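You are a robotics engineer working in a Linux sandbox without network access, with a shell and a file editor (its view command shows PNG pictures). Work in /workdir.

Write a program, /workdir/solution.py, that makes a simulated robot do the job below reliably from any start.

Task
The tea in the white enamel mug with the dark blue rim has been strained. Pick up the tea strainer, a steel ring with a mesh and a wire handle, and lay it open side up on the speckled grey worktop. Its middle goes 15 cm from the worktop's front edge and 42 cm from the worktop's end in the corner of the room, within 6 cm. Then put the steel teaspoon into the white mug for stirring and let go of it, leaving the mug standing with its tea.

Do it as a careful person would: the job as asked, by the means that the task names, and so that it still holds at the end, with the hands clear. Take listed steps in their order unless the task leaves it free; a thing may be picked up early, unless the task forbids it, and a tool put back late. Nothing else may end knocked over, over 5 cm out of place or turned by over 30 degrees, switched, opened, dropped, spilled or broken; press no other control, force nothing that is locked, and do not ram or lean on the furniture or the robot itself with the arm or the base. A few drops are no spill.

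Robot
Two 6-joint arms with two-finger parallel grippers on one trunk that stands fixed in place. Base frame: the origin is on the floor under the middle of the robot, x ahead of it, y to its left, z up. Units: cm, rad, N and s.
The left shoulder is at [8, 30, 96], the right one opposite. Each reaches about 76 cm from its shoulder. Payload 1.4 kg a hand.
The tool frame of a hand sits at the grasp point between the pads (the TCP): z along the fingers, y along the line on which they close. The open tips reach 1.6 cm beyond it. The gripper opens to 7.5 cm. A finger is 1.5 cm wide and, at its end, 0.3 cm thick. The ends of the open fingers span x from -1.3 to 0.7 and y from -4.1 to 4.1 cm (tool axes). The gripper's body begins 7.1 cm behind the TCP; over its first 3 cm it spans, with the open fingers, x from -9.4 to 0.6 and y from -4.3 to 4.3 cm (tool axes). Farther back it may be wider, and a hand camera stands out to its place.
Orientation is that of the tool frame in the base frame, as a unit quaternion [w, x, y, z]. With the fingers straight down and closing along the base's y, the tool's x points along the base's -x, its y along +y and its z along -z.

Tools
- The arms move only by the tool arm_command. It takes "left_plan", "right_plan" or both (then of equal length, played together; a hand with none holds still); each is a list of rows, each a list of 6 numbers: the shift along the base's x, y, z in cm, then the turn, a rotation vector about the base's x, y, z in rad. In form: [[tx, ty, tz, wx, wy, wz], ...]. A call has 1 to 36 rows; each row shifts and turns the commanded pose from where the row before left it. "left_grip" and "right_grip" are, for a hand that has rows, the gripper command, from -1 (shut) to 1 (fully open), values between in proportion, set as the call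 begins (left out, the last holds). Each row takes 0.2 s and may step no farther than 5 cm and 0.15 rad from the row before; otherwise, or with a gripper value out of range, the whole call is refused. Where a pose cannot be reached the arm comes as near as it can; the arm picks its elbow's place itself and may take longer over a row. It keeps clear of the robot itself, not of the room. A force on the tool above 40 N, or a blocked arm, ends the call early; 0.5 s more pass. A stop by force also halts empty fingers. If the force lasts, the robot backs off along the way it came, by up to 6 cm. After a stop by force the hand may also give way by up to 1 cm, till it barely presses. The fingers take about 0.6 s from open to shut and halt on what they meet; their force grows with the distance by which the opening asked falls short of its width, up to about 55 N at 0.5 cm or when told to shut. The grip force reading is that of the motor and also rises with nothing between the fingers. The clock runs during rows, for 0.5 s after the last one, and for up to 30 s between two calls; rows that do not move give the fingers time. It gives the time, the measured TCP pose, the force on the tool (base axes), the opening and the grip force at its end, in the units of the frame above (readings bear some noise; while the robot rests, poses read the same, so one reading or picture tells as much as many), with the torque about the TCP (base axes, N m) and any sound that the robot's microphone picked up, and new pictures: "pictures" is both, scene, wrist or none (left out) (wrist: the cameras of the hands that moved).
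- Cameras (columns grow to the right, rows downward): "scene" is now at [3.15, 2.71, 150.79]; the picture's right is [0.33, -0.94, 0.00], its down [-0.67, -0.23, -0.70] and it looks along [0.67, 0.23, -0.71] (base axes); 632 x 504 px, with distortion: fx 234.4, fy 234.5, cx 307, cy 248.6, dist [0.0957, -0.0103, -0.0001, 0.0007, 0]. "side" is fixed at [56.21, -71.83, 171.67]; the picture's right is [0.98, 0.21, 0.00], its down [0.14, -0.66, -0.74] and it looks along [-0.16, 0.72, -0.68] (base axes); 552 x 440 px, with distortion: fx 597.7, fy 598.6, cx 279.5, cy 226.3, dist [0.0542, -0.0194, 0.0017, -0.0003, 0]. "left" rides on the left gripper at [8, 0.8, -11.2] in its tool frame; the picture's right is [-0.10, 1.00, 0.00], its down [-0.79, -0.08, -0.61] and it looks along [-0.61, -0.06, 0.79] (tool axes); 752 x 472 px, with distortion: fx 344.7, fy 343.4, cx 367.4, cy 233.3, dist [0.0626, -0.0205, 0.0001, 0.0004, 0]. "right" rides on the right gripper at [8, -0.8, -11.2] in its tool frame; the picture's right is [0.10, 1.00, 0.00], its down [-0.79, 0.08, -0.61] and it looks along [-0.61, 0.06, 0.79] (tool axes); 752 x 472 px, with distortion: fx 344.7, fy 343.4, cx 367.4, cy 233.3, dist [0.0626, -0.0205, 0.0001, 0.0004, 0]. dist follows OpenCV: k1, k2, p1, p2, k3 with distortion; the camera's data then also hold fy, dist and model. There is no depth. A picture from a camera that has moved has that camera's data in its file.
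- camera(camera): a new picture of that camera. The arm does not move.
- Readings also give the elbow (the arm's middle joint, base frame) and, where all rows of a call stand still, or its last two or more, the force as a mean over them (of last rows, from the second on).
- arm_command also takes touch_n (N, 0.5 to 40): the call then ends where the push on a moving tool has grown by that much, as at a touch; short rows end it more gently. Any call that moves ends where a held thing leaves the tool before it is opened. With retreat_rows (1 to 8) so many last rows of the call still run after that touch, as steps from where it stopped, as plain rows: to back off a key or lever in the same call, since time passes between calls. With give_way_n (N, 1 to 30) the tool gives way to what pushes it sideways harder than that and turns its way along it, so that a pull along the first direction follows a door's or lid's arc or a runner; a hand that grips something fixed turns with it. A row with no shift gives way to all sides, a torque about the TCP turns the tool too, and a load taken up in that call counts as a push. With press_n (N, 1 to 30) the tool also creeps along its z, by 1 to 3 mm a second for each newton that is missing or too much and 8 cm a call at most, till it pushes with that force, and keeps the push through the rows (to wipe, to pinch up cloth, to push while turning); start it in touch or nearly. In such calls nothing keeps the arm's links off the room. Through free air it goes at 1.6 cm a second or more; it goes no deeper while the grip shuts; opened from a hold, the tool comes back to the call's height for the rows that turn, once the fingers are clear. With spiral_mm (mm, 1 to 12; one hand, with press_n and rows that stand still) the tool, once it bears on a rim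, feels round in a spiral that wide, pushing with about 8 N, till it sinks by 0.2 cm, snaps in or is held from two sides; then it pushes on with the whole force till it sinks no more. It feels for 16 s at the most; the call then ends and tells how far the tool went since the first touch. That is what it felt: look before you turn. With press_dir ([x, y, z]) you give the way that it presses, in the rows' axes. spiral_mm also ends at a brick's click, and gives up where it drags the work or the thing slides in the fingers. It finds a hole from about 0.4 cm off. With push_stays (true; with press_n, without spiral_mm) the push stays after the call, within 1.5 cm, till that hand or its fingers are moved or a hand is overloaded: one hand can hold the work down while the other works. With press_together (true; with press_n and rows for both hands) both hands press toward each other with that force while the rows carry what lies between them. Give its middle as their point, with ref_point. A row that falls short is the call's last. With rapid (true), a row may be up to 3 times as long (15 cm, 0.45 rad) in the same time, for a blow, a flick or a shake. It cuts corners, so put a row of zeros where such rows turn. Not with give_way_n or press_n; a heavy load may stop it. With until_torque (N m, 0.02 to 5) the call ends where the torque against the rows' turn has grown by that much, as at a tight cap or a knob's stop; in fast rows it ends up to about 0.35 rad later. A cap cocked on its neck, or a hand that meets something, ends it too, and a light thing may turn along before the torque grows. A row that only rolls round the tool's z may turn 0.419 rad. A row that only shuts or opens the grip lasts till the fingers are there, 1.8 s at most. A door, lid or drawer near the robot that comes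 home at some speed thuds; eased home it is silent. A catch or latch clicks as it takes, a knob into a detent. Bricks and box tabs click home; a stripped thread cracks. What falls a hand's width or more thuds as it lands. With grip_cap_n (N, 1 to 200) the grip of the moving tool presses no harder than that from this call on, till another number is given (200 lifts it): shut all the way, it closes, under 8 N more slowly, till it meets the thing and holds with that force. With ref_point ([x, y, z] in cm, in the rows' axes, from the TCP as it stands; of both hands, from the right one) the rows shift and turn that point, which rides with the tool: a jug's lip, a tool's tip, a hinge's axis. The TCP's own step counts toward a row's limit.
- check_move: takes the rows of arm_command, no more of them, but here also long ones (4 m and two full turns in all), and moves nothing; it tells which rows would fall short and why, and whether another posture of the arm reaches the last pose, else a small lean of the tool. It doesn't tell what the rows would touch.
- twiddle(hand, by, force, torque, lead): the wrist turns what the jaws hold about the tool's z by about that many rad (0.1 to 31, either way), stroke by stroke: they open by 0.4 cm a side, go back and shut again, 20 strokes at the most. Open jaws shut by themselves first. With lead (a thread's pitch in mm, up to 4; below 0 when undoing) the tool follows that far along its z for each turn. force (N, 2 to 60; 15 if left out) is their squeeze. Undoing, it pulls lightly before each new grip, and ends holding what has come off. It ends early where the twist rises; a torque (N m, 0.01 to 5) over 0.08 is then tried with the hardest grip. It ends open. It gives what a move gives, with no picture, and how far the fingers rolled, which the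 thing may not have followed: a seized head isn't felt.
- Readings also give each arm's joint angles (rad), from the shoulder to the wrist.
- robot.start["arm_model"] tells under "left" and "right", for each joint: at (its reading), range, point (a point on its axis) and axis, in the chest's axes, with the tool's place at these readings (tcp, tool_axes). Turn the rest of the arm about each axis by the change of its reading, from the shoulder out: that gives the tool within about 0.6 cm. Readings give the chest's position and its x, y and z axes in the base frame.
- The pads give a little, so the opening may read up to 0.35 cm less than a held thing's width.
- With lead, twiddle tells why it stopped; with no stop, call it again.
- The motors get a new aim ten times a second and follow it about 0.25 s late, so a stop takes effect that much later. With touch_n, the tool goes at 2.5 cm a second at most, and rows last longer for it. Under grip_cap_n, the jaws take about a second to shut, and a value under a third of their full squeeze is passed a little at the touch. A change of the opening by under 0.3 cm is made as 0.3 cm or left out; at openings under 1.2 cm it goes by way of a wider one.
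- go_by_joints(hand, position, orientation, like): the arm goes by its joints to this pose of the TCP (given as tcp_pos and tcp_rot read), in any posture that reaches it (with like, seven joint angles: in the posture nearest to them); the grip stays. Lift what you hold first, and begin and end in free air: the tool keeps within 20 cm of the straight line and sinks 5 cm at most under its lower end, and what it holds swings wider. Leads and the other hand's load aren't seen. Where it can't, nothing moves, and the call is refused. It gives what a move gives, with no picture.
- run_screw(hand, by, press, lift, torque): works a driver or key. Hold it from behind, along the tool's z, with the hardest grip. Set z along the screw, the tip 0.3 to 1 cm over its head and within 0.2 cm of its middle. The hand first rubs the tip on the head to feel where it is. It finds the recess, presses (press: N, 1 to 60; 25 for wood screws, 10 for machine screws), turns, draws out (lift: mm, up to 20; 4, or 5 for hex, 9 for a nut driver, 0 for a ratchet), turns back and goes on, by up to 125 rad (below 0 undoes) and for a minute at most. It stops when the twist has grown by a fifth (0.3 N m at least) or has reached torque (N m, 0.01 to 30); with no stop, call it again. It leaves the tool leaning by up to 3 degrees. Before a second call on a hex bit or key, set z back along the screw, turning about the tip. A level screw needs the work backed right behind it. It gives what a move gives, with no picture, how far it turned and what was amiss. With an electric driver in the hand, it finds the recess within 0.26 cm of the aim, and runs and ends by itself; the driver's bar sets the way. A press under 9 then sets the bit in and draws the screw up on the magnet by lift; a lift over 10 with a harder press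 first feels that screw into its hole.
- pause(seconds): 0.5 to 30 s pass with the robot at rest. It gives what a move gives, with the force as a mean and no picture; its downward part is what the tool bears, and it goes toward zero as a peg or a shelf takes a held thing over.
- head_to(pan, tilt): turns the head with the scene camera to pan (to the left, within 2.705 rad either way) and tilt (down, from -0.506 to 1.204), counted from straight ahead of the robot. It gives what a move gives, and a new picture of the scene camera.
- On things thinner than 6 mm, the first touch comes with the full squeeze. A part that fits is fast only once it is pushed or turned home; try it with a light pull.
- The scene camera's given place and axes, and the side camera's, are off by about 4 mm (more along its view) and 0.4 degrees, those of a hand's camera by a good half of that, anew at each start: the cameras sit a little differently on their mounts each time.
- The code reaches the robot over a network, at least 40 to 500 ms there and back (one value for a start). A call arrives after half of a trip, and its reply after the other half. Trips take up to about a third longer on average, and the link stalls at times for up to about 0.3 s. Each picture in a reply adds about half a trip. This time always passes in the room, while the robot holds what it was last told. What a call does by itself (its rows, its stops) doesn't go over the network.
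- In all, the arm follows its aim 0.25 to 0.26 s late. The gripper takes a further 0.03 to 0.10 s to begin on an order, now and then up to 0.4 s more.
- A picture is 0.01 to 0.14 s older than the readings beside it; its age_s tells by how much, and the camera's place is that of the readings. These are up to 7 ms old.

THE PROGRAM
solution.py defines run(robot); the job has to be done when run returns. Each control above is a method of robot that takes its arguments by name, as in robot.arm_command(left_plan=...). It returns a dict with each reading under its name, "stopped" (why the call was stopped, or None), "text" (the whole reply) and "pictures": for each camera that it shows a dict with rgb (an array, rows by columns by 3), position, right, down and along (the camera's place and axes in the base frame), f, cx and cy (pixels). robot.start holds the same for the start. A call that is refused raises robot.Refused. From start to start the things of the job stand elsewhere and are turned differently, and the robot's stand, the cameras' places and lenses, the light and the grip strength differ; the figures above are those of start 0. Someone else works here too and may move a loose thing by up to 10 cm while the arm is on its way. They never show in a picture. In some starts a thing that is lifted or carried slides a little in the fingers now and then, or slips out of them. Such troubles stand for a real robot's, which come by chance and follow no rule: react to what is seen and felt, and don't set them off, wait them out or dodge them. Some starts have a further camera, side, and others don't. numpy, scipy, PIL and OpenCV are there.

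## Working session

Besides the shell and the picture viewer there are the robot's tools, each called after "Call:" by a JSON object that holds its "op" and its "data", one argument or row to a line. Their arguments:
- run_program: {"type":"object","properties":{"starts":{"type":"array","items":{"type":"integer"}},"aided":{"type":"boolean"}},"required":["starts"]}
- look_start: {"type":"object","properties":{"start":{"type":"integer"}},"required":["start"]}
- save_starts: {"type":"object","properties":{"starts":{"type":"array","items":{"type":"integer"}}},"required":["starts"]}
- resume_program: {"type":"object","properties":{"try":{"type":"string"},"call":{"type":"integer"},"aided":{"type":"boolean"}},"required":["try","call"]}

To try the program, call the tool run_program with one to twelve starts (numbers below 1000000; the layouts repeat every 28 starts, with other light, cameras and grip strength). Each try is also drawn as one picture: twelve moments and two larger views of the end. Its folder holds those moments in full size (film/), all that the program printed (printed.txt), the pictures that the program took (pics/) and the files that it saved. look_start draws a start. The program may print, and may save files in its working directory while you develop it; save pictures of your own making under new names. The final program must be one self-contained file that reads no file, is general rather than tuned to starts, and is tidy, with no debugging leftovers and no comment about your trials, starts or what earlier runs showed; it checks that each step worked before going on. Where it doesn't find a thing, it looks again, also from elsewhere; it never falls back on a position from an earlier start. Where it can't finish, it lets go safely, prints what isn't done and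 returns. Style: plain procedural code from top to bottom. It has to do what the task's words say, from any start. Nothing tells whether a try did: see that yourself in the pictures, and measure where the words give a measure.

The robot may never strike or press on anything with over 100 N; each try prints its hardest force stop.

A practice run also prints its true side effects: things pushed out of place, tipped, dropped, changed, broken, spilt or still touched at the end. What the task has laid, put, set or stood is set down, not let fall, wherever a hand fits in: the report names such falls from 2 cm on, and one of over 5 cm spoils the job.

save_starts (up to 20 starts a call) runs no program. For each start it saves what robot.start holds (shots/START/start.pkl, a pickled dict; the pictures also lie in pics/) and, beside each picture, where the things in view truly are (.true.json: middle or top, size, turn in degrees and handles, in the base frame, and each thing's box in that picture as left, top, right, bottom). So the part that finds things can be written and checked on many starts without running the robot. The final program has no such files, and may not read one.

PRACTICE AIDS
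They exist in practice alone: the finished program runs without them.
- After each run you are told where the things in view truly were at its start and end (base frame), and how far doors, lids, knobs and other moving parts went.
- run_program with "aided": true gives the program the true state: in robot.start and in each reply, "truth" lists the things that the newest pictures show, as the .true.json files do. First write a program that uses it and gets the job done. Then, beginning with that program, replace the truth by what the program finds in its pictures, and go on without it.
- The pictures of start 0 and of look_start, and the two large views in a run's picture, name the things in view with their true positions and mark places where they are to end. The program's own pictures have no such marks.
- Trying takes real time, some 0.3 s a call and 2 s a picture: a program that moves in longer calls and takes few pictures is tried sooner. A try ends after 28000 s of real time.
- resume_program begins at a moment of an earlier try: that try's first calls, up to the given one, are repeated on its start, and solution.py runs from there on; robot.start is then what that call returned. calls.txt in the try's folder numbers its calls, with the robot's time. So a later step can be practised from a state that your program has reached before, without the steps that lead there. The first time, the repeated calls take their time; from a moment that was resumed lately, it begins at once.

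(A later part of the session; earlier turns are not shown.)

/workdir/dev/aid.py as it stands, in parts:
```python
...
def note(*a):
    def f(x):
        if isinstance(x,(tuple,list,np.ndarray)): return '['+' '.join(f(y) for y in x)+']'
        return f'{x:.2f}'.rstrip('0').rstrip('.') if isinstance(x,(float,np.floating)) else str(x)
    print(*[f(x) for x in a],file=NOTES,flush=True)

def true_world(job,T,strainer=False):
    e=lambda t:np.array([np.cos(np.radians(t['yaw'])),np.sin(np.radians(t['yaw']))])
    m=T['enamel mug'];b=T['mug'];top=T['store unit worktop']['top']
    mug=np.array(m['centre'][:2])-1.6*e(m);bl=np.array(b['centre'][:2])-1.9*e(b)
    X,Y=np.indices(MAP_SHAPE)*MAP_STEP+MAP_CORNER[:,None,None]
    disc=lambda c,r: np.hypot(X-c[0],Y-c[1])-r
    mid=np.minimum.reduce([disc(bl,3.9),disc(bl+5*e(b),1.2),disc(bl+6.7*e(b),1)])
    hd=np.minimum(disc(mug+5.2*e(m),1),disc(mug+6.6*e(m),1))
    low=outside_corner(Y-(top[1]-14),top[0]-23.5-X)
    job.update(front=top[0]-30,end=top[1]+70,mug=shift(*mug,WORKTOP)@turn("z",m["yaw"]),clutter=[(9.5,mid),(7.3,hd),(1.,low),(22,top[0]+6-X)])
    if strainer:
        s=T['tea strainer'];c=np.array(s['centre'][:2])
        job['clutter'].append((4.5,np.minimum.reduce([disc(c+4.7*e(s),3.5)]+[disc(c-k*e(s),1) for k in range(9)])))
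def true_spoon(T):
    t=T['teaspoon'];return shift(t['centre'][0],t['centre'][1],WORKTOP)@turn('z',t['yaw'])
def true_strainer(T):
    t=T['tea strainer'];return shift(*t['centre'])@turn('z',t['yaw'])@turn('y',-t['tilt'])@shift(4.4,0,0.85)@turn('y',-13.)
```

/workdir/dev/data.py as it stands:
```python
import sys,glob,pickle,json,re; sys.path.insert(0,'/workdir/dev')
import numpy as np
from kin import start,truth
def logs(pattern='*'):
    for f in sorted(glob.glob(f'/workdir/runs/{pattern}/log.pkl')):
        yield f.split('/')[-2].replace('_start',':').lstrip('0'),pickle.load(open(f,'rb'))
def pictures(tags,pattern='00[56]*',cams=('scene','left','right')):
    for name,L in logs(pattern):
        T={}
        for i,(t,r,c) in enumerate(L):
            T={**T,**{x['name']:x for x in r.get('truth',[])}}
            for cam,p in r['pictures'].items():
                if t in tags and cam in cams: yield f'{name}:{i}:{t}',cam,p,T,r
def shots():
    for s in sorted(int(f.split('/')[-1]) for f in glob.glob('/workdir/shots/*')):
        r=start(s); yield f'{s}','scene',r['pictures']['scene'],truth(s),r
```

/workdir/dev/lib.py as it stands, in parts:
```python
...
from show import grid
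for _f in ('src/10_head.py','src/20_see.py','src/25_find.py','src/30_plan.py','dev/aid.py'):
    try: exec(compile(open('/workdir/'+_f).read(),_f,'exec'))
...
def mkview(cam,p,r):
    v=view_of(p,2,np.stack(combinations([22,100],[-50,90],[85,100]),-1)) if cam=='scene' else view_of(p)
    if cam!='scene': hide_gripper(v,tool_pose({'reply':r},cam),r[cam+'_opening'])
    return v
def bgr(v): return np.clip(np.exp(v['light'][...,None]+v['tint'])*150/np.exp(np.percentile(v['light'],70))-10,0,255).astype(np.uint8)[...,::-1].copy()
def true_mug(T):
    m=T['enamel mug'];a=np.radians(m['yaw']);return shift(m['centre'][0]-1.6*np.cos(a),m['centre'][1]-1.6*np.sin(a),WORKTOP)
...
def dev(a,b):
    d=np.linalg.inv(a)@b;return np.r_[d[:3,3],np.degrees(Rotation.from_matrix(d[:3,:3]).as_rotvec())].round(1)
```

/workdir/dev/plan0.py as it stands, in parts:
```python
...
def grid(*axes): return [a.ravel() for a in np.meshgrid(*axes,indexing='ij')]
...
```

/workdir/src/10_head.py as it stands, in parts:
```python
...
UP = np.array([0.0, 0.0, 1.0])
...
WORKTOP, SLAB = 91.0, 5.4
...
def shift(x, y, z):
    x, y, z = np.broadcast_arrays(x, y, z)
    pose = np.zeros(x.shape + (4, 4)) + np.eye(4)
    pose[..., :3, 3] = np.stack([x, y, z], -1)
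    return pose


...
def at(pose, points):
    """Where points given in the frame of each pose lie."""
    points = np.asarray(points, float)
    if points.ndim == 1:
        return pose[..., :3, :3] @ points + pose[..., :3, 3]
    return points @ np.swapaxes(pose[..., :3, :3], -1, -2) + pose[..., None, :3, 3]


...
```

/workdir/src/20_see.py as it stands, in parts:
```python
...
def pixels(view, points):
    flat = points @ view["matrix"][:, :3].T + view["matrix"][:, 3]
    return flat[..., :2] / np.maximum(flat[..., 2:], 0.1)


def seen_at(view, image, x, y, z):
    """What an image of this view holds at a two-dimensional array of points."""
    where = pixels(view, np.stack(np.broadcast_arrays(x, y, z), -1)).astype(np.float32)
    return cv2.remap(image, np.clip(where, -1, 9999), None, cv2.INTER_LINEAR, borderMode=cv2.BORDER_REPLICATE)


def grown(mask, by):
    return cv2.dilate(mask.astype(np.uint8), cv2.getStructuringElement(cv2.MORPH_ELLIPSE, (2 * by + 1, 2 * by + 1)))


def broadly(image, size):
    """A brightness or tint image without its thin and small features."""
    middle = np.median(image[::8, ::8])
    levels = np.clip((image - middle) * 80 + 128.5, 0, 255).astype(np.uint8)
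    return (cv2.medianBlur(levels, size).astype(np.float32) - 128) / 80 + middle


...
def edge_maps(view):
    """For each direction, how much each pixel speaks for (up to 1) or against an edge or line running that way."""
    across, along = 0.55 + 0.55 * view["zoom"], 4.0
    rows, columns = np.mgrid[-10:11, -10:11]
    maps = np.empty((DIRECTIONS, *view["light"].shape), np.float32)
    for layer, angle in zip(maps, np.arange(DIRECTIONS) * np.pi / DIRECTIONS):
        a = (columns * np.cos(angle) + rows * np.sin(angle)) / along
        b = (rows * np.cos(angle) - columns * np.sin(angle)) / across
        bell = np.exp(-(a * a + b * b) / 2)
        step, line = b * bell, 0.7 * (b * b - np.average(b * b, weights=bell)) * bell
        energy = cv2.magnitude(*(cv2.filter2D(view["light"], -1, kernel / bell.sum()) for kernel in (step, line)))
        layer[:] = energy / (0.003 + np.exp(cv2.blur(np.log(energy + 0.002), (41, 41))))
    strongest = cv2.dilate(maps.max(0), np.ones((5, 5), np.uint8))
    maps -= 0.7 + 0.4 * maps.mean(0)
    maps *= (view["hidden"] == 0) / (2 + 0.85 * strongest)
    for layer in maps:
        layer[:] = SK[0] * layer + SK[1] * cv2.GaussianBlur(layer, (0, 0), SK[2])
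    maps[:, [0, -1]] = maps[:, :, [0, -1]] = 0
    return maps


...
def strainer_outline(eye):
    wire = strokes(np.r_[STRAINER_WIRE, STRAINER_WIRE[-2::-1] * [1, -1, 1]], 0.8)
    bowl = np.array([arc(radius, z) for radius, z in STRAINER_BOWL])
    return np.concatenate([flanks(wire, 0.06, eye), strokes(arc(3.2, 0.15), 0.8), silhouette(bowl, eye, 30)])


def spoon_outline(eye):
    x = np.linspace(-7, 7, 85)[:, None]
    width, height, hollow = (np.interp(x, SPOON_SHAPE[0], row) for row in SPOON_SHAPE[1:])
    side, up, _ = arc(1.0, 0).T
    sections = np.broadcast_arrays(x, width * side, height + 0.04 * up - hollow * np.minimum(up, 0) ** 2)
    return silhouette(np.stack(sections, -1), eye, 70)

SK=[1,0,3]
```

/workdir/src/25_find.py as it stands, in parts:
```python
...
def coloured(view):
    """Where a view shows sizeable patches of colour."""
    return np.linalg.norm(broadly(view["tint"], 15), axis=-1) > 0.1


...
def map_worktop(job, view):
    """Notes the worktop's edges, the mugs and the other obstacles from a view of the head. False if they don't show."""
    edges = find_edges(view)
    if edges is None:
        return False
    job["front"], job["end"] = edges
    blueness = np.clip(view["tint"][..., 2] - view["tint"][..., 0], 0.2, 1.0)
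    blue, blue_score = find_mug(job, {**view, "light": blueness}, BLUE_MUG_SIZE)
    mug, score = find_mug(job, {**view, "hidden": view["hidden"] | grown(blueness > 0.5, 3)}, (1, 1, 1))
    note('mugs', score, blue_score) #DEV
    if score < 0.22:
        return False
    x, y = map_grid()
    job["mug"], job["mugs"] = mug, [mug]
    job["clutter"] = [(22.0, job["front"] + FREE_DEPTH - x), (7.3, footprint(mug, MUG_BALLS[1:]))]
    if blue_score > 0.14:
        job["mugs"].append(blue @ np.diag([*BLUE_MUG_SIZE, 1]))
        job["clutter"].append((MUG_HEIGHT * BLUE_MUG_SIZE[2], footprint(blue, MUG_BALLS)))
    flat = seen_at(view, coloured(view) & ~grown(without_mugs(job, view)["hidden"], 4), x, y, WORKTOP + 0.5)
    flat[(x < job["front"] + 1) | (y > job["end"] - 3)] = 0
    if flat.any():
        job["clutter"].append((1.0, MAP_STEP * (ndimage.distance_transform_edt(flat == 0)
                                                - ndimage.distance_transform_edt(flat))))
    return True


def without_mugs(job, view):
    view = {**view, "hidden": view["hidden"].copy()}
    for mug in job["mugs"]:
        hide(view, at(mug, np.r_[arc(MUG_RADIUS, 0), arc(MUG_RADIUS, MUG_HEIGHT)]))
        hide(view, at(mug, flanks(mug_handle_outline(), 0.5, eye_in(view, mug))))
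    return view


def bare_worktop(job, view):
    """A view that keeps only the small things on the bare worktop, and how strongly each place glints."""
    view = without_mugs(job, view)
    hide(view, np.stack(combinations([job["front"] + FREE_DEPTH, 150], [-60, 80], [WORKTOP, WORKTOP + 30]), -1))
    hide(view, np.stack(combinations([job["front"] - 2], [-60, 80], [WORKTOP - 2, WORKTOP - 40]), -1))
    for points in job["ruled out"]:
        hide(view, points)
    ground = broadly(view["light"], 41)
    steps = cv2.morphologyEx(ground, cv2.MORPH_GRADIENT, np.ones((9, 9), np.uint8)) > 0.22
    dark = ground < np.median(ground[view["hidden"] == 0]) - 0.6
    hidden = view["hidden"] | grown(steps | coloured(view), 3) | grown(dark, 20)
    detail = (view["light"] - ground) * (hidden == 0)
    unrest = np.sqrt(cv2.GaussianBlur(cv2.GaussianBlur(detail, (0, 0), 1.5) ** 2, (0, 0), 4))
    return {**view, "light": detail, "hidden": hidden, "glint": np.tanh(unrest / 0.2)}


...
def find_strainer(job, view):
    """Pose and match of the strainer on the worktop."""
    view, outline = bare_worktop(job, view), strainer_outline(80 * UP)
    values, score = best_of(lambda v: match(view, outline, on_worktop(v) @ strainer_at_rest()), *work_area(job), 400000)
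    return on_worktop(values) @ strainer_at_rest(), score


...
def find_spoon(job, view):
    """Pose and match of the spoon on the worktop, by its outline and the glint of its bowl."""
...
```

```bash
cd /workdir && python3 - <<'E'
s=open('src/20_see.py').read()
s=s.replace("""    for layer in maps:
        layer[:] = SK[0] * layer + SK[1] * cv2.GaussianBlur(layer, (0, 0), SK[2])
""","").replace("\nSK=[1,0,3]\n","").replace("\nSK=[1,0,3]","")
open('src/20_see.py','w').write(s)
E
tail -3 src/20_see.py
cat > dev/t7.py <<'E'
from lib import *
import itertools,io
part=int(sys.argv[1]);NOTES=io.StringIO()
for k,(n,cam,p,T,r) in enumerate(itertools.chain(pictures(['laid','survey']),shots())):
    if k%2!=part: continue
    NOTES=io.StringIO()
    t=time.time();v=mkview(cam,p,r);top=T['store unit worktop']['top'];job={'ruled out':[]}
    if not map_worktop(job,v): print(n,'FAILED',NOTES.getvalue().replace('\n',' '));continue
    t1=time.time()-t
    E=shift(*(job['mug']-true_mug(T))[:3,3])
    S,ss=(find_strainer if 'laid' in n else find_strainer_on_mug)(job,v)
    S2,ss2=(find_strainer_on_mug if 'laid' in n else find_strainer)(job,v)
    job['ruled out']=[at(E@true_strainer(T),strainer_outline(80*UP))]
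    P,sp=find_spoon(job,v)
    job['ruled out'].append(at(P,spoon_outline(80*UP)));P2,sp2=find_spoon(job,v)
    note('fe',job['front']-top[0]+30,job['end']-top[1]-70,'mug',E[:2,3].round(1),'str',ss,ss2,dev(E@true_strainer(T),S)[[0,1,5]],'spoon',sp,sp2,dev(E@true_spoon(T),P)[[0,1,5]])
    print(n,NOTES.getvalue().replace('\n',' '),flush=True)
print(t1,time.time()-t)
E
(OMP_NUM_THREADS=1 python3 dev/t7.py 0 > /tmp/a0 2>&1 & OMP_NUM_THREADS=1 python3 dev/t7.py 1 > /tmp/a1 2>&1; wait); cat /tmp/a0 /tmp/a1
```

```text
    side, up, _ = arc(1.0, 0).T
    sections = np.broadcast_arrays(x, width * side, height + 0.04 * up - hollow * np.minimum(up, 0) ** 2)
    return silhouette(np.stack(sections, -1), eye, 70)
edges 0.04 9.91 0.44
mugs 0.36 0.25
fe 0.9 0.2 mug [0.7 0.1] str 0.15 0.25 [-0.1 1.1 5.1] spoon 0.71 0.5 [36.1 49 -128.1]
5:1:4:survey 
edges 0.04 0.8 0.11
5:3:4:survey FAILED 
edges 0.04 26.33 0.83
mugs 0.31 0.26
fe -0.3 -0.1 mug [-0.3 -0] str 0.2 0.23 [-0.1 0.3 0.2] spoon 0.67 0.48 [-54.1 -33.5 6.6]
6:11:4:survey 
edges 0.04 0.2 0.12
6:13:4:survey FAILED 
edges 0.04 20.56 0.61
mugs 0.31 0.29
fe 0.7 -0.6 mug [0.3 -0.1] str 0.16 0.21 [0.1 -0.1 -3] spoon 0.62 0.53 [-27.1 -56 42.2]
6:17:4:survey 
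edges 0.04 27.07 0.42
mugs 0.33 0.23
fe -0.6 -0.4 mug [-0.4 -0.3] str 0.12 0.2 [0 0.1 0.2] spoon 0.54 0.44 [-56.3 -9.7 152.4]
6:2:4:survey 
edges 0.04 22.77 0.46
mugs 0.33 0.28
fe 0.1 -0.2 mug [0.2 0.1] str 0.15 0.19 [-0.4 1.2 6.8] spoon 0.57 0.52 [-0.1 -0.1 -0.7]
6:21:4:survey 
edges 0.04 20.16 0.33
mugs 0.37 0.27
fe 0.8 1.1 mug [0.5 1.1] str 0.18 0.25 [-0.3 1 5.3] spoon 0.54 0.47 [34.4 59.9 -136.4]
6:23:4:survey 
edges 0.04 0.14 0.03
6:3:4:survey FAILED 
edges 0.04 6.35 0.42
mugs 0.31 0.28
fe -0.4 0.3 mug [-0.1 0.1] str 0.16 0.31 [-0.1 0.6 2.1] spoon 0.72 0.51 [-31.9 -58.1 47.7]
6:5:4:survey 
edges 0.04 3.51 0.79
mugs 0.31 0.15
fe -0.9 -0.1 mug [-0.7 0.4] str 0.14 0.15 [0.2 -0.4 5.8] spoon 0.46 0.45 [-2.7 45.5 53.4]
0 
edges 0.04 8.33 0.12
mugs 0.33 0.06
fe -0.7 -0.2 mug [-0.5 -0.1] str 0.13 0.16 [-0.2 0.4 0.5] spoon 0.45 0.44 [-0.2 0 1.9]
2 
edges 0.04 9.97 0.47
mugs 0.32 0.1
fe -1 -0.9 mug [-1 -0.1] str 0.13 0.24 [0.2 0 -3.9] spoon 0.57 0.46 [42.5 13.8 75.5]
4 
edges 0.04 38.8 4.67
mugs 0.37 0.04
fe -0.7 -0.5 mug [-0.6 0.1] str 0.21 0.16 [-0.1 0.5 1.8] spoon 0.48 0.38 [-0.2 0.2 1.1]
6 
edges 0.04 2.55 0.1
mugs 0.37 0.05
fe -0.2 -13.5 mug [-0.2 -0.5] str 0.22 0.15 [-0.1 0.2 0.9] spoon 0.5 0.39 [-0.5 -0.1 -0.6]
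8 
edges 0.04 9.16 0.68
mugs 0.34 0.09
fe -0.6 -1.1 mug [-0.7 0.1] str 0.14 0.25 [0.1 -0.3 -3] spoon 0.65 0.53 [-40.8 -48.9 32.8]
10 
edges 0.04 26.06 0.74
mugs 0.33 0.25
fe 0.6 -1 mug [0.7 -0.4] str 0.13 0.17 [0.2 -0.2 -2.4] spoon 0.54 0.47 [46 37.5 1]
12 
edges 0.04 18.55 0.11
mugs 0.32 0.12
fe -0.2 -2.7 mug [-0.4 -1.2] str 0.13 0.27 [-0.2 -0.3 -2.6] spoon 0.76 0.64 [18.4 -64.9 94]
14 
edges 0.04 2.42 0.76
mugs 0.36 0.09
fe -0.5 -10.1 mug [-0.3 0] str 0.19 0.17 [-0.2 0.4 -0.1] spoon 0.45 0.43 [31.1 41 164.2]
16 
edges 0.04 11.14 0.43
mugs 0.33 0.23
fe -0.1 -0.5 mug [0 0.2] str 0.15 0.16 [-0.2 0.5 2.7] spoon 0.55 0.45 [0 0.1 0.5]
18 
edges 0.04 13.89 0.28
mugs 0.34 0.08
fe 0.7 -0.7 mug [0.7 -0.5] str 0.13 0.15 [-0.1 0.2 0.5] spoon 0.45 0.44 [35.3 50.1 -149.6]
20 
edges 0.04 21.35 0.32
mugs 0.34 0.1
fe 0.6 -1.2 mug [0.4 -0.2] str 0.18 0.28 [0 -0.1 -1.7] spoon 0.61 0.46 [58.2 -31.8 146.1]
22 
edges 0.04 17.33 0.62
mugs 0.31 0.12
fe 1.2 -1.3 mug [0.9 -0.3] str 0.14 0.31 [0.3 -0.3 -3.9] spoon 0.77 0.57 [-22.6 -59.8 59.6]
24 
edges 0.04 25.13 0.48
mugs 0.32 0.27
fe 0.8 0.8 mug [1 0.5] str 0.21 0.17 [-0 0.6 3] spoon 0.4 0.36 [-16 16 -77.7]
26 
edges 0.04 13.29 0.27
mugs 0.34 0.12
fe -0.2 0.3 mug [0.1 0.2] str 0.13 0.21 [-0.1 0.3 1.2] spoon 0.5 0.4 [0.1 0.3 5.5]
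900 
edges 0.04 6.81 5.33
mugs 0.35 0.04
fe 0 0.9 mug [0.2 0.5] str 0.17 0.15 [-0.1 0.8 3.4] spoon 0.43 0.38 [-0.4 0 2.1]
902 
edges 0.04 30.23 3.84
mugs 0.36 0.1
fe 0.3 0.6 mug [0.5 0.6] str 0.21 0.18 [-0.2 0.4 1.9] spoon 0.59 0.4 [-0.4 0.1 -0.9]
904 
edges 0.04 10.84 0.66
mugs 0.34 0.13
fe 0.3 -0.2 mug [0.5 -0.3] str 0.16 0.2 [0.4 -0.6 -3.7] spoon 0.5 0.5 [-36.5 -39.1 -128.3]
906 
edges 0.04 17.49 0.55
mugs 0.37 0.24
fe -0.8 -1.6 mug [-1 -0.1] str 0.14 0.22 [-0.1 -0.1 -1.2] spoon 0.54 0.43 [49.7 36.3 178.3]
908 
edges 0.04 20.15 0.31
mugs 0.37 0.09
fe 0.2 -0.8 mug [-0.1 0.2] str 0.22 0.25 [-0.2 0.2 -0.1] spoon 0.67 0.55 [18.8 -64.1 98.3]
910 
edges 0.04 0.02 0.01
912 FAILED 
edges 0.04 19.73 0.59
mugs 0.35 0.21
fe 0.1 -1.1 mug [0.1 -0.3] str 0.17 0.18 [-0.1 0.3 1.2] spoon 0.51 0.48 [0.3 0.1 0.5]
914 
edges 0.04 16.37 0.31
mugs 0.35 0.12
fe -0.2 -0.7 mug [-0.4 0.3] str 0.17 0.28 [0.2 -0 -7] spoon 0.76 0.54 [47.7 36.7 -163]
916 
edges 0.04 11.85 0.39
mugs 0.31 0.09
fe 0.8 -0.3 mug [0.5 0.5] str 0.16 0.27 [-0.2 0.3 -0.5] spoon 0.73 0.59 [58.7 -32.2 145.2]
918 
1.531019926071167 6.32087254524231
edges 0.04 9.51 0.22
mugs 0.39 0.26
fe 0.9 0.2 mug [0.8 0.1] str 0.26 0.05 [7.3 22 -115.5] spoon 0.72 0.5 [35.9 48.9 -127.8]
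5:1:23:laid 
edges 0.04 0.56 0.1
5:3:21:laid FAILED 
edges 0.04 23.06 0.61
mugs 0.37 0.26
fe -0.3 -0.2 mug [-0.2 -0.1] str 0.24 0.04 [0.1 0.8 3.5] spoon 0.66 0.48 [-54.4 -33.3 2.1]
6:11:25:laid 
edges 0.04 0.63 0.18
6:13:23:laid FAILED 
edges 0.04 18.63 0.78
mugs 0.41 0.29
fe 0.6 -0.5 mug [0.4 -0] str 0.21 0.04 [-3.1 24.3 -99.2] spoon 0.63 0.52 [-27 -56 42.1]
6:17:24:laid 
edges 0.04 24.49 0.32
mugs 0.36 0.22
fe -0.7 -0.4 mug [-0.4 -0.3] str 0.2 0.06 [5.6 24.2 -134.6] spoon 0.55 0.43 [-59.3 -7 -23.2]
6:2:23:laid 
edges 0.04 22.05 0.31
mugs 0.41 0.28
fe 0.1 -0.2 mug [0.2 0.1] str 0.2 0.04 [3.3 26.7 -125.1] spoon 0.57 0.51 [0.1 -0.1 -0.4]
6:21:23:laid 
edges 0.04 19.9 0.39
mugs 0.45 0.27
fe 0.8 1.1 mug [0.5 1.1] str 0.26 0.04 [2.3 24.8 -138.5] spoon 0.52 0.46 [34.4 59.9 -136.4]
6:23:25:laid 
edges 0.04 0.1 0.08
6:3:24:laid FAILED 
edges 0.04 3.72 0.9
mugs 0.37 0.28
fe -0.4 0.3 mug [-0.1 0.1] str 0.3 0.06 [-11.7 26.5 -71.3] spoon 0.72 0.51 [-31.8 -57.9 51.1]
6:5:25:laid 
edges 0.04 8.33 0.47
mugs 0.34 0.06
fe 0.8 0.3 mug [0.7 0.2] str 0.16 0.24 [0.4 -0.4 -3.6] spoon 0.72 0.52 [20.1 41.1 -169.1]
1 
edges 0.04 55.09 2.19
mugs 0.36 0.07
fe -0.3 -1.7 mug [-0.3 -0.4] str 0.21 0.16 [-0.2 0.5 2.5] spoon 0.46 0.43 [0.2 -0.1 0]
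3 
edges 0.04 8.86 0.66
mugs 0.34 0.2
fe -0.5 0.3 mug [-0.3 0.2] str 0.16 0.28 [-0.2 0.7 3.8] spoon 0.74 0.49 [-31.5 -57.8 46.4]
5 
edges 0.04 6.51 0.59
mugs 0.32 0.08
fe -0.8 -0.7 mug [-0.9 0.5] str 0.14 0.23 [-0.4 0.3 1] spoon 0.61 0.54 [5.5 -63 74.7]
7 
edges 0.04 7.29 0.25
mugs 0.3 0.1
fe -0.1 -1.3 mug [-0.1 -0.3] str 0.13 0.28 [0.1 0.1 -3.3] spoon 0.7 0.61 [0.8 59 -103.2]
9 
edges 0.04 21.11 0.36
mugs 0.33 0.27
fe -0.2 -0.1 mug [-0.3 -0.1] str 0.2 0.25 [-0.2 0.8 3.8] spoon 0.66 0.5 [-54.4 -33.6 5]
11 
edges 0.04 40.12 4.04
mugs 0.33 0.14
fe 0.3 -0.2 mug [0.5 0.2] str 0.19 0.19 [-0.2 0.1 0.5] spoon 0.76 0.39 [-0.3 0 -0.9]
13 
edges 0.04 3.37 0.85
mugs 0.36 0.05
fe 0.2 -6 mug [0.2 -0.1] str 0.18 0.17 [-0.2 0.4 0.8] spoon 0.5 0.39 [-24 -29.2 -168.5]
15 
edges 0.04 21.93 0.69
mugs 0.33 0.3
fe 0.6 -0.7 mug [0.4 -0.1] str 0.19 0.21 [-0.1 0.3 1.5] spoon 0.69 0.6 [-5.7 -51.7 16.3]
17 
edges 0.04 9.92 0.42
mugs 0.32 0.19
fe -0.4 0.1 mug [-0.3 0.1] str 0.23 0.27 [-0.1 0.3 -0.5] spoon 0.71 0.48 [53.2 28.2 -177.8]
19 
edges 0.04 19.16 0.47
mugs 0.33 0.23
fe 0 -0.3 mug [0.2 0.1] str 0.14 0.22 [-0.3 1.1 5.1] spoon 0.59 0.51 [0 -0.1 -0.7]
21 
edges 0.04 16.5 0.65
mugs 0.37 0.08
fe 1 1.1 mug [0.6 1.1] str 0.22 0.29 [-0 0.4 1.5] spoon 0.64 0.63 [32.5 54.2 -107.2]
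23 
edges 0.04 7.42 0.75
mugs 0.32 0.15
fe -0.1 -0.3 mug [-0.1 0.5] str 0.13 0.22 [0.1 -0.2 -7.6] spoon 0.7 0.47 [-16 -59.6 58.6]
25 
edges 0.04 15.52 0.52
mugs 0.33 0.07
fe -0.3 -0.9 mug [-0.2 -0.3] str 0.16 0.24 [-0.1 0.1 0.3] spoon 0.61 0.53 [6.2 56.1 82.5]
27 
edges 0.04 15.19 0.57
mugs 0.32 0.15
fe -0.3 -1 mug [-0.1 -0.2] str 0.16 0.18 [-0.2 0.6 4.1] spoon 0.5 0.47 [-0.4 -0.1 -0.3]
901 
edges 0.04 10.48 0.65
mugs 0.34 0.08
fe -0.2 -0.6 mug [-0 -0.2] str 0.16 0.23 [-0.1 0.2 -1.5] spoon 0.58 0.55 [5.8 -63.7 74.5]
903 
edges 0.04 19.8 0.75
mugs 0.32 0.06
fe 0.5 -0.6 mug [0.3 -0.2] str 0.23 0.23 [-0.3 0.4 0.4] spoon 0.52 0.49 [0.1 0.2 -0.7]
905 
edges 0.04 17.35 0.22
mugs 0.3 0.24
fe 0.5 0 mug [0.6 0.6] str 0.15 0.24 [-0.4 0.3 2.4] spoon 0.7 0.47 [-54.3 -33.6 -0.8]
907 
edges 0.04 45.77 1.71
mugs 0.32 0.13
fe -0.3 0.4 mug [-0 0.5] str 0.24 0.15 [-0.1 0.7 3.6] spoon 0.73 0.36 [-0.1 0.1 -0.5]
909 
edges 0.04 2.98 0.58
mugs 0.32 0.04
fe 0.5 -6.7 mug [0.4 -0.6] str 0.18 0.15 [-0.3 0.4 2.3] spoon 0.38 0.36 [0.3 -0.3 -1.9]
911 
edges 0.04 16.87 0.69
mugs 0.32 0.27
fe 1.1 0.2 mug [1 -0.3] str 0.16 0.22 [-0.3 0.8 3] spoon 0.63 0.44 [-28.1 -56.8 42.8]
913 
edges 0.04 14.15 0.52
mugs 0.3 0.17
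fe -0.1 -0.9 mug [-0 -0.3] str 0.18 0.17 [-0.1 0.8 3] spoon 0.43 0.44 [-23.8 -24.3 -148.9]
915 
edges 0.04 16.97 0.57
mugs 0.31 0.26
fe 0 0.3 mug [0.5 0.1] str 0.12 0.17 [-0.4 1.1 7.4] spoon 0.49 0.46 [60.2 -18 -50.9]
917 
edges 0.04 10.46 0.69
mugs 0.35 0.12
fe 0.5 0.3 mug [0.3 0.1] str 0.15 0.31 [-0.3 1.1 6] spoon 0.71 0.69 [10.8 52.3 -162.8]
919 
1.404496431350708 5.707981109619141
```

```bash
cd /workdir && cat > dev/t9.py <<'E'
from lib import *
import itertools,io
ims=[]
for k,(n,cam,p,T,r) in enumerate(pictures(['laid'])):
    if k not in (0,1,2,4,5,9): continue
    v=mkview(cam,p,r);top=T['store unit worktop']['top'];job={'ruled out':[]}
    im=bgr(v)
    if map_worktop(job,v):
        w=bare_worktop(job,v);im[w['hidden']>0,2]=200
        P,sp=find_spoon(job,v);S,ss=find_strainer(job,v)
        for o,pose,c in ((spoon_outline(80*UP),P,(0,255,0)),(strainer_outline(80*UP),S,(255,0,0))):
            for q in pixels(v,at(pose,o.mean(1))): cv2.circle(im,tuple(int(x) for x in q),1,c,-1)
    ims.append(im[:450,:700])
grid(ims,2,'v/a.png')
E
python3 dev/t9.py >/dev/null
```

```text
(no output)
```

View /workdir/v/a.png

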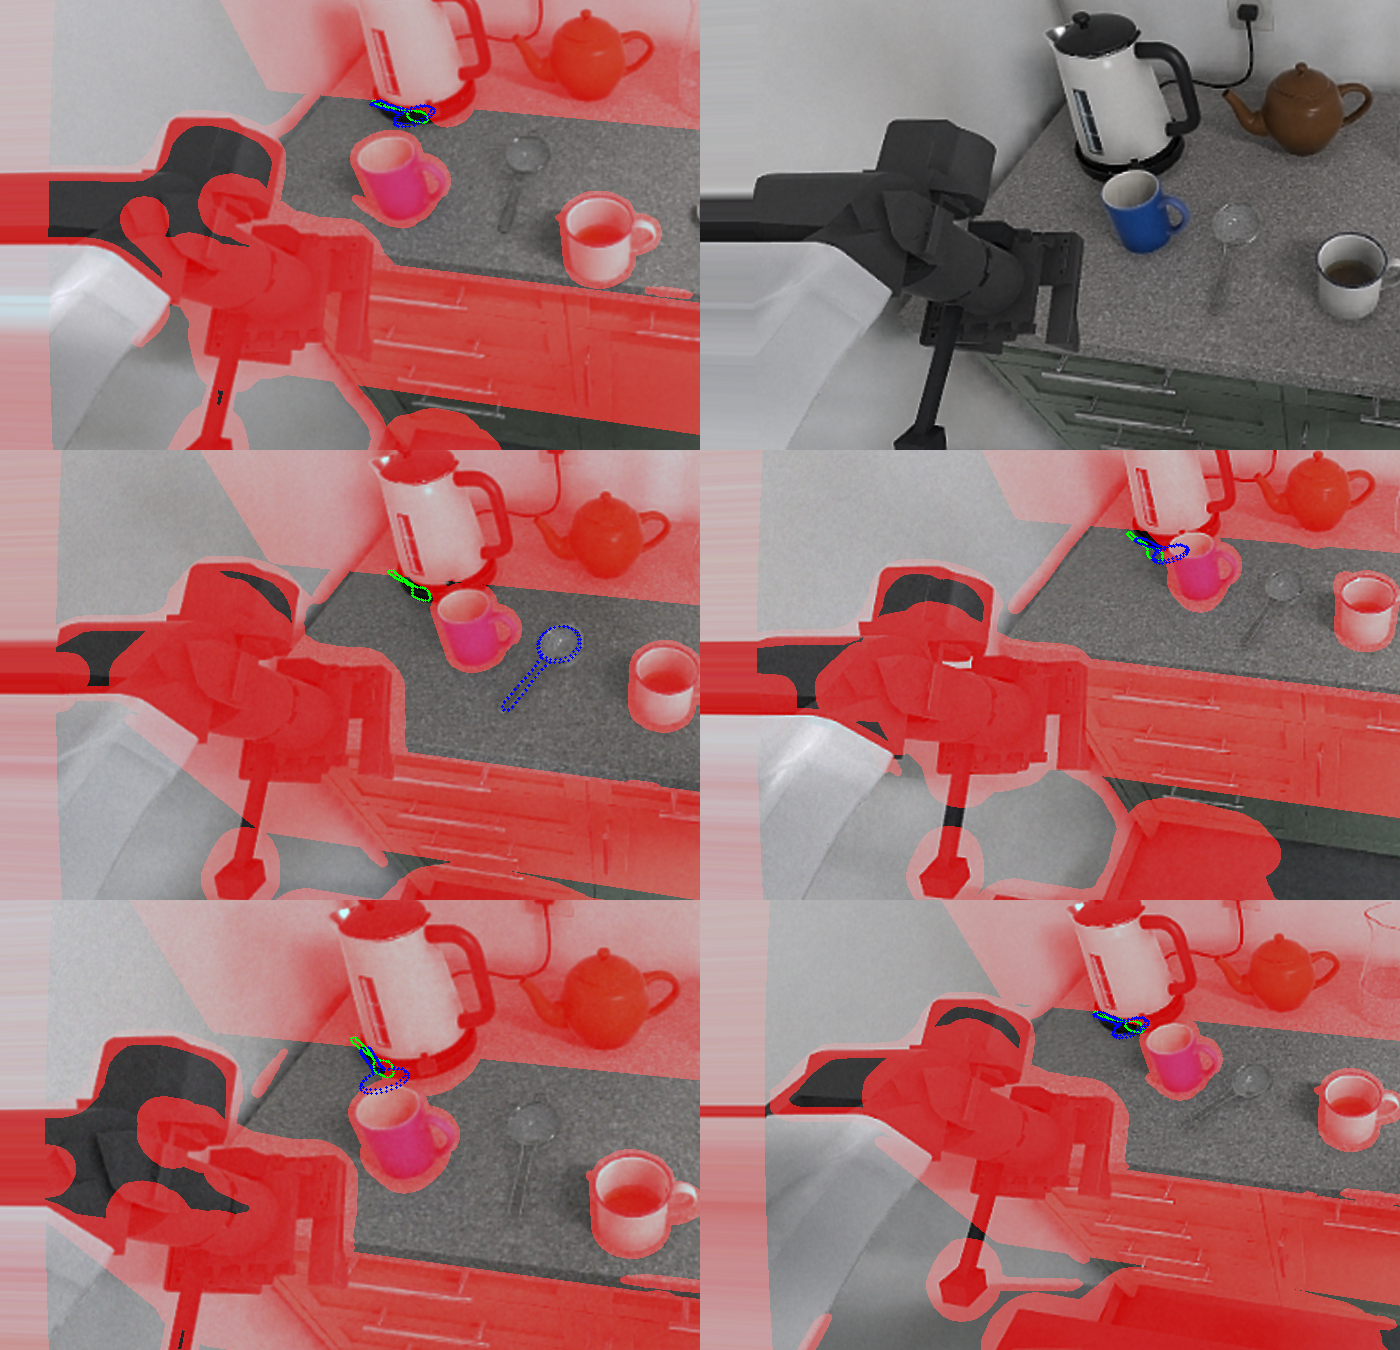

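```bash
cd /workdir && python3 - <<'E'
s=open('src/25_find.py').read()
old=s[s.index('    dark = ground <'):s.index('    detail = (view')]
new='''    level = np.median(seen_at(view, ground, job["front"] + np.arange(3, 30.0)[:, None], np.arange(-25, 45.0), WORKTOP))
    _, patch, sizes, _ = cv2.connectedComponentsWithStats((broadly(view["light"], 9) < level - 0.7).astype(np.uint8))
    dark = (patch > 0) & (sizes[patch, cv2.CC_STAT_AREA] > 600)
    hidden = view["hidden"] | grown(steps | coloured(view), 3) | grown(dark, 12)
'''
s=s.replace(old,new)
s=s.replace('''coloured(view) & ~grown(without_mugs(job, view)["hidden"], 4), x''','''coloured(view) * (1 - grown(without_mugs(job, view)["hidden"], 4)), x''')
open('src/25_find.py','w').write(s)
s=open('dev/t7.py').read()
s=s.replace("from lib import *","import lib\nfrom lib import *").replace("    NOTES=io.StringIO()\n","    NOTES=lib.NOTES=io.StringIO()\n").replace("    if k%2!=part: continue","    if k//2%2!=part or (n.isdigit() and int(n)>27): continue")
open('dev/t7.py','w').write(s)
E
(OMP_NUM_THREADS=1 python3 dev/t7.py 0 > /tmp/a0 2>&1 & OMP_NUM_THREADS=1 python3 dev/t7.py 1 > /tmp/a1 2>&1; wait); cat /tmp/a0 /tmp/a1 | sed -E 's/edges.*mug \[[^]]*\]//'
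```

```text
5:1:4:survey  str 0.15 0.19 [-0.1 1.1 5.1] spoon 0.5 0.5 [12.6 -39.5 -109.5] 
5:1:23:laid  str 0.17 0.05 [7.3 -64.8 104.3] spoon 0.5 0.49 [12.7 -39.5 -113.2] 
6:11:4:survey  str 0.2 0.16 [-0.1 0.3 0.2] spoon 0.48 0.33 [-0.4 0.1 -1.8] 
6:11:25:laid  str 0.24 0.04 [0.1 0.7 1.3] spoon 0.48 0.33 [-0.4 -0.1 -1.4] 
6:17:4:survey  str 0.16 0.22 [0.1 -0.1 -3] spoon 0.62 0.53 [-27.1 -56.2 44] 
6:17:24:laid  str 0.22 0.04 [-3 24.2 -99.4] spoon 0.62 0.52 [-26.9 -56 42.1] 
6:21:4:survey  str 0.15 0.19 [-0.4 1.2 6.8] spoon 0.57 0.52 [-0.1 -0.1 -0.7] 
6:21:23:laid  str 0.2 0.04 [3.5 26.7 -124] spoon 0.57 0.51 [0.3 -0.1 -0.3] 
6:3:4:survey FAILED edges 0.04 0.14 0.03 
6:3:24:laid FAILED edges 0.04 0.1 0.08 
0  str 0.14 0.15 [0.2 -0.4 5.8] spoon 0.46 0.41 [0.4 0.2 0.6] 
1  str 0.16 0.23 [0.4 -0.4 -3.6] spoon 0.51 0.51 [12.4 -39.4 -110] 
4  str 0.13 0.17 [0.2 0 -3.9] spoon 0.46 0.44 [53.5 26.6 153.1] 
5  str 0.16 0.16 [-0.2 0.7 3.8] spoon 0.49 0.43 [-0.5 0.3 -0.1] 
8  str 0.22 0.15 [-0.1 0.2 0.9] spoon 0.5 0.41 [-0.6 -0.1 -1] 
9  str 0.13 0.24 [0.1 0.1 -3.3] spoon 0.61 0.5 [0.3 -0.3 1.6] 
12  str 0.13 0.16 [0.2 -0.2 -2.4] spoon 0.47 0.41 [0.6 0.1 5.7] 
13  str 0.19 0.19 [-0.2 0.1 0.5] spoon 0.76 0.39 [-0.3 0 -0.9] 
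16  str 0.19 0.16 [-0.2 0.4 -0.1] spoon 0.43 0.39 [-0.2 -0.3 1.5] 
17  str 0.19 0.16 [-0.1 0.3 1.5] spoon 0.51 0.32 [-0.4 -0 0.5] 
20  str 0.13 0.17 [-0.1 0.2 0.5] spoon 0.45 0.42 [0.3 0.6 3.7] 
21  str 0.14 0.21 [-0.3 1.1 5.1] spoon 0.59 0.51 [-0 -0.1 -0.8] 
24  str 0.14 0.2 [0.3 -0.3 -3.9] spoon 0.5 0.51 [-14.6 -56.2 -70.1] 
25  str 0.13 0.18 [0.1 -0.2 -7.6] spoon 0.48 0.46 [-13.2 31.6 78.7] 
1.7212111949920654 6.864228248596191
5:3:4:survey FAILED edges 0.04 0.8 0.11 
5:3:21:laid FAILED edges 0.04 0.56 0.1 
6:13:4:survey FAILED edges 0.04 0.2 0.12 
6:13:23:laid FAILED edges 0.04 0.63 0.18 
6:2:4:survey  str 0.12 0.17 [0 0.1 0.2] spoon 0.44 0.38 [-1.8 -0.3 -0.5] 
6:2:23:laid  str 0.16 0.06 [0.3 0.8 2.6] spoon 0.43 0.39 [-1.6 -0.3 -0.6] 
6:23:4:survey  str 0.18 0.16 [-0.3 1 5.3] spoon 0.47 0.35 [0.2 0.3 -3.2] 
6:23:25:laid  str 0.15 0.04 [11.4 -59.9 99.4] spoon 0.46 0.33 [0.3 0.3 -3.1] 
6:5:4:survey  str 0.16 0.16 [-0.1 0.6 2.1] spoon 0.51 0.45 [0.3 -0.1 -3] 
6:5:25:laid  str 0.15 0.06 [-0 0.2 -2.6] spoon 0.51 0.47 [0.4 -0.1 -5.1] 
2  str 0.13 0.17 [-0.2 0.4 0.5] spoon 0.49 0.45 [-54.4 -15.7 31.1] 
3  str 0.21 0.16 [-0.2 0.5 2.5] spoon 0.46 0.38 [0.1 -0 -0.3] 
6  str 0.21 0.16 [-0.1 0.5 1.8] spoon 0.48 0.38 [-0.1 0.2 1] 
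7  str 0.14 0.24 [-0.4 0.3 1] spoon 0.61 0.47 [5.5 -62.6 73.8] 
10  str 0.14 0.25 [0.1 -0.3 -3] spoon 0.65 0.51 [-40.8 -48.9 32.5] 
11  str 0.2 0.16 [-0.2 0.8 3.8] spoon 0.5 0.35 [-0.6 -0 -1.7] 
14  str 0.13 0.23 [-0.2 -0.3 -2.6] spoon 0.6 0.54 [0.6 -0.3 -2.7] 
15  str 0.18 0.17 [-0.2 0.4 0.8] spoon 0.5 0.42 [-24 -29.2 -168.4] 
18  str 0.15 0.16 [-0.2 0.5 2.7] spoon 0.56 0.41 [-0.1 0.1 -0.2] 
19  str 0.23 0.18 [-0.1 0.3 -0.5] spoon 0.47 0.39 [-23.6 -24.1 -151] 
22  str 0.18 0.14 [0 -0.1 -1.7] spoon 0.46 0.46 [53.2 -23.6 18.6] 
23  str 0.22 0.23 [-0 0.4 1.5] spoon 0.52 0.5 [0.3 -0 -0.2] 
26  str 0.21 0.17 [-0 0.6 3] spoon 0.4 0.39 [-16 15.9 -78.6] 
27  str 0.16 0.22 [-0.1 0.1 0.3] spoon 0.52 0.51 [6.6 56.5 85.4] 
1.8700981140136719 7.422809839248657
```

```bash
cd /workdir && sed -i 's/(0,1,2,4,5,9)/(0,4,6,7)/; s/im\[:450,:700\]/im[50:600,250:1250]/' dev/t9.py && python3 dev/t9.py >/dev/null
```

```text
(no output)
```

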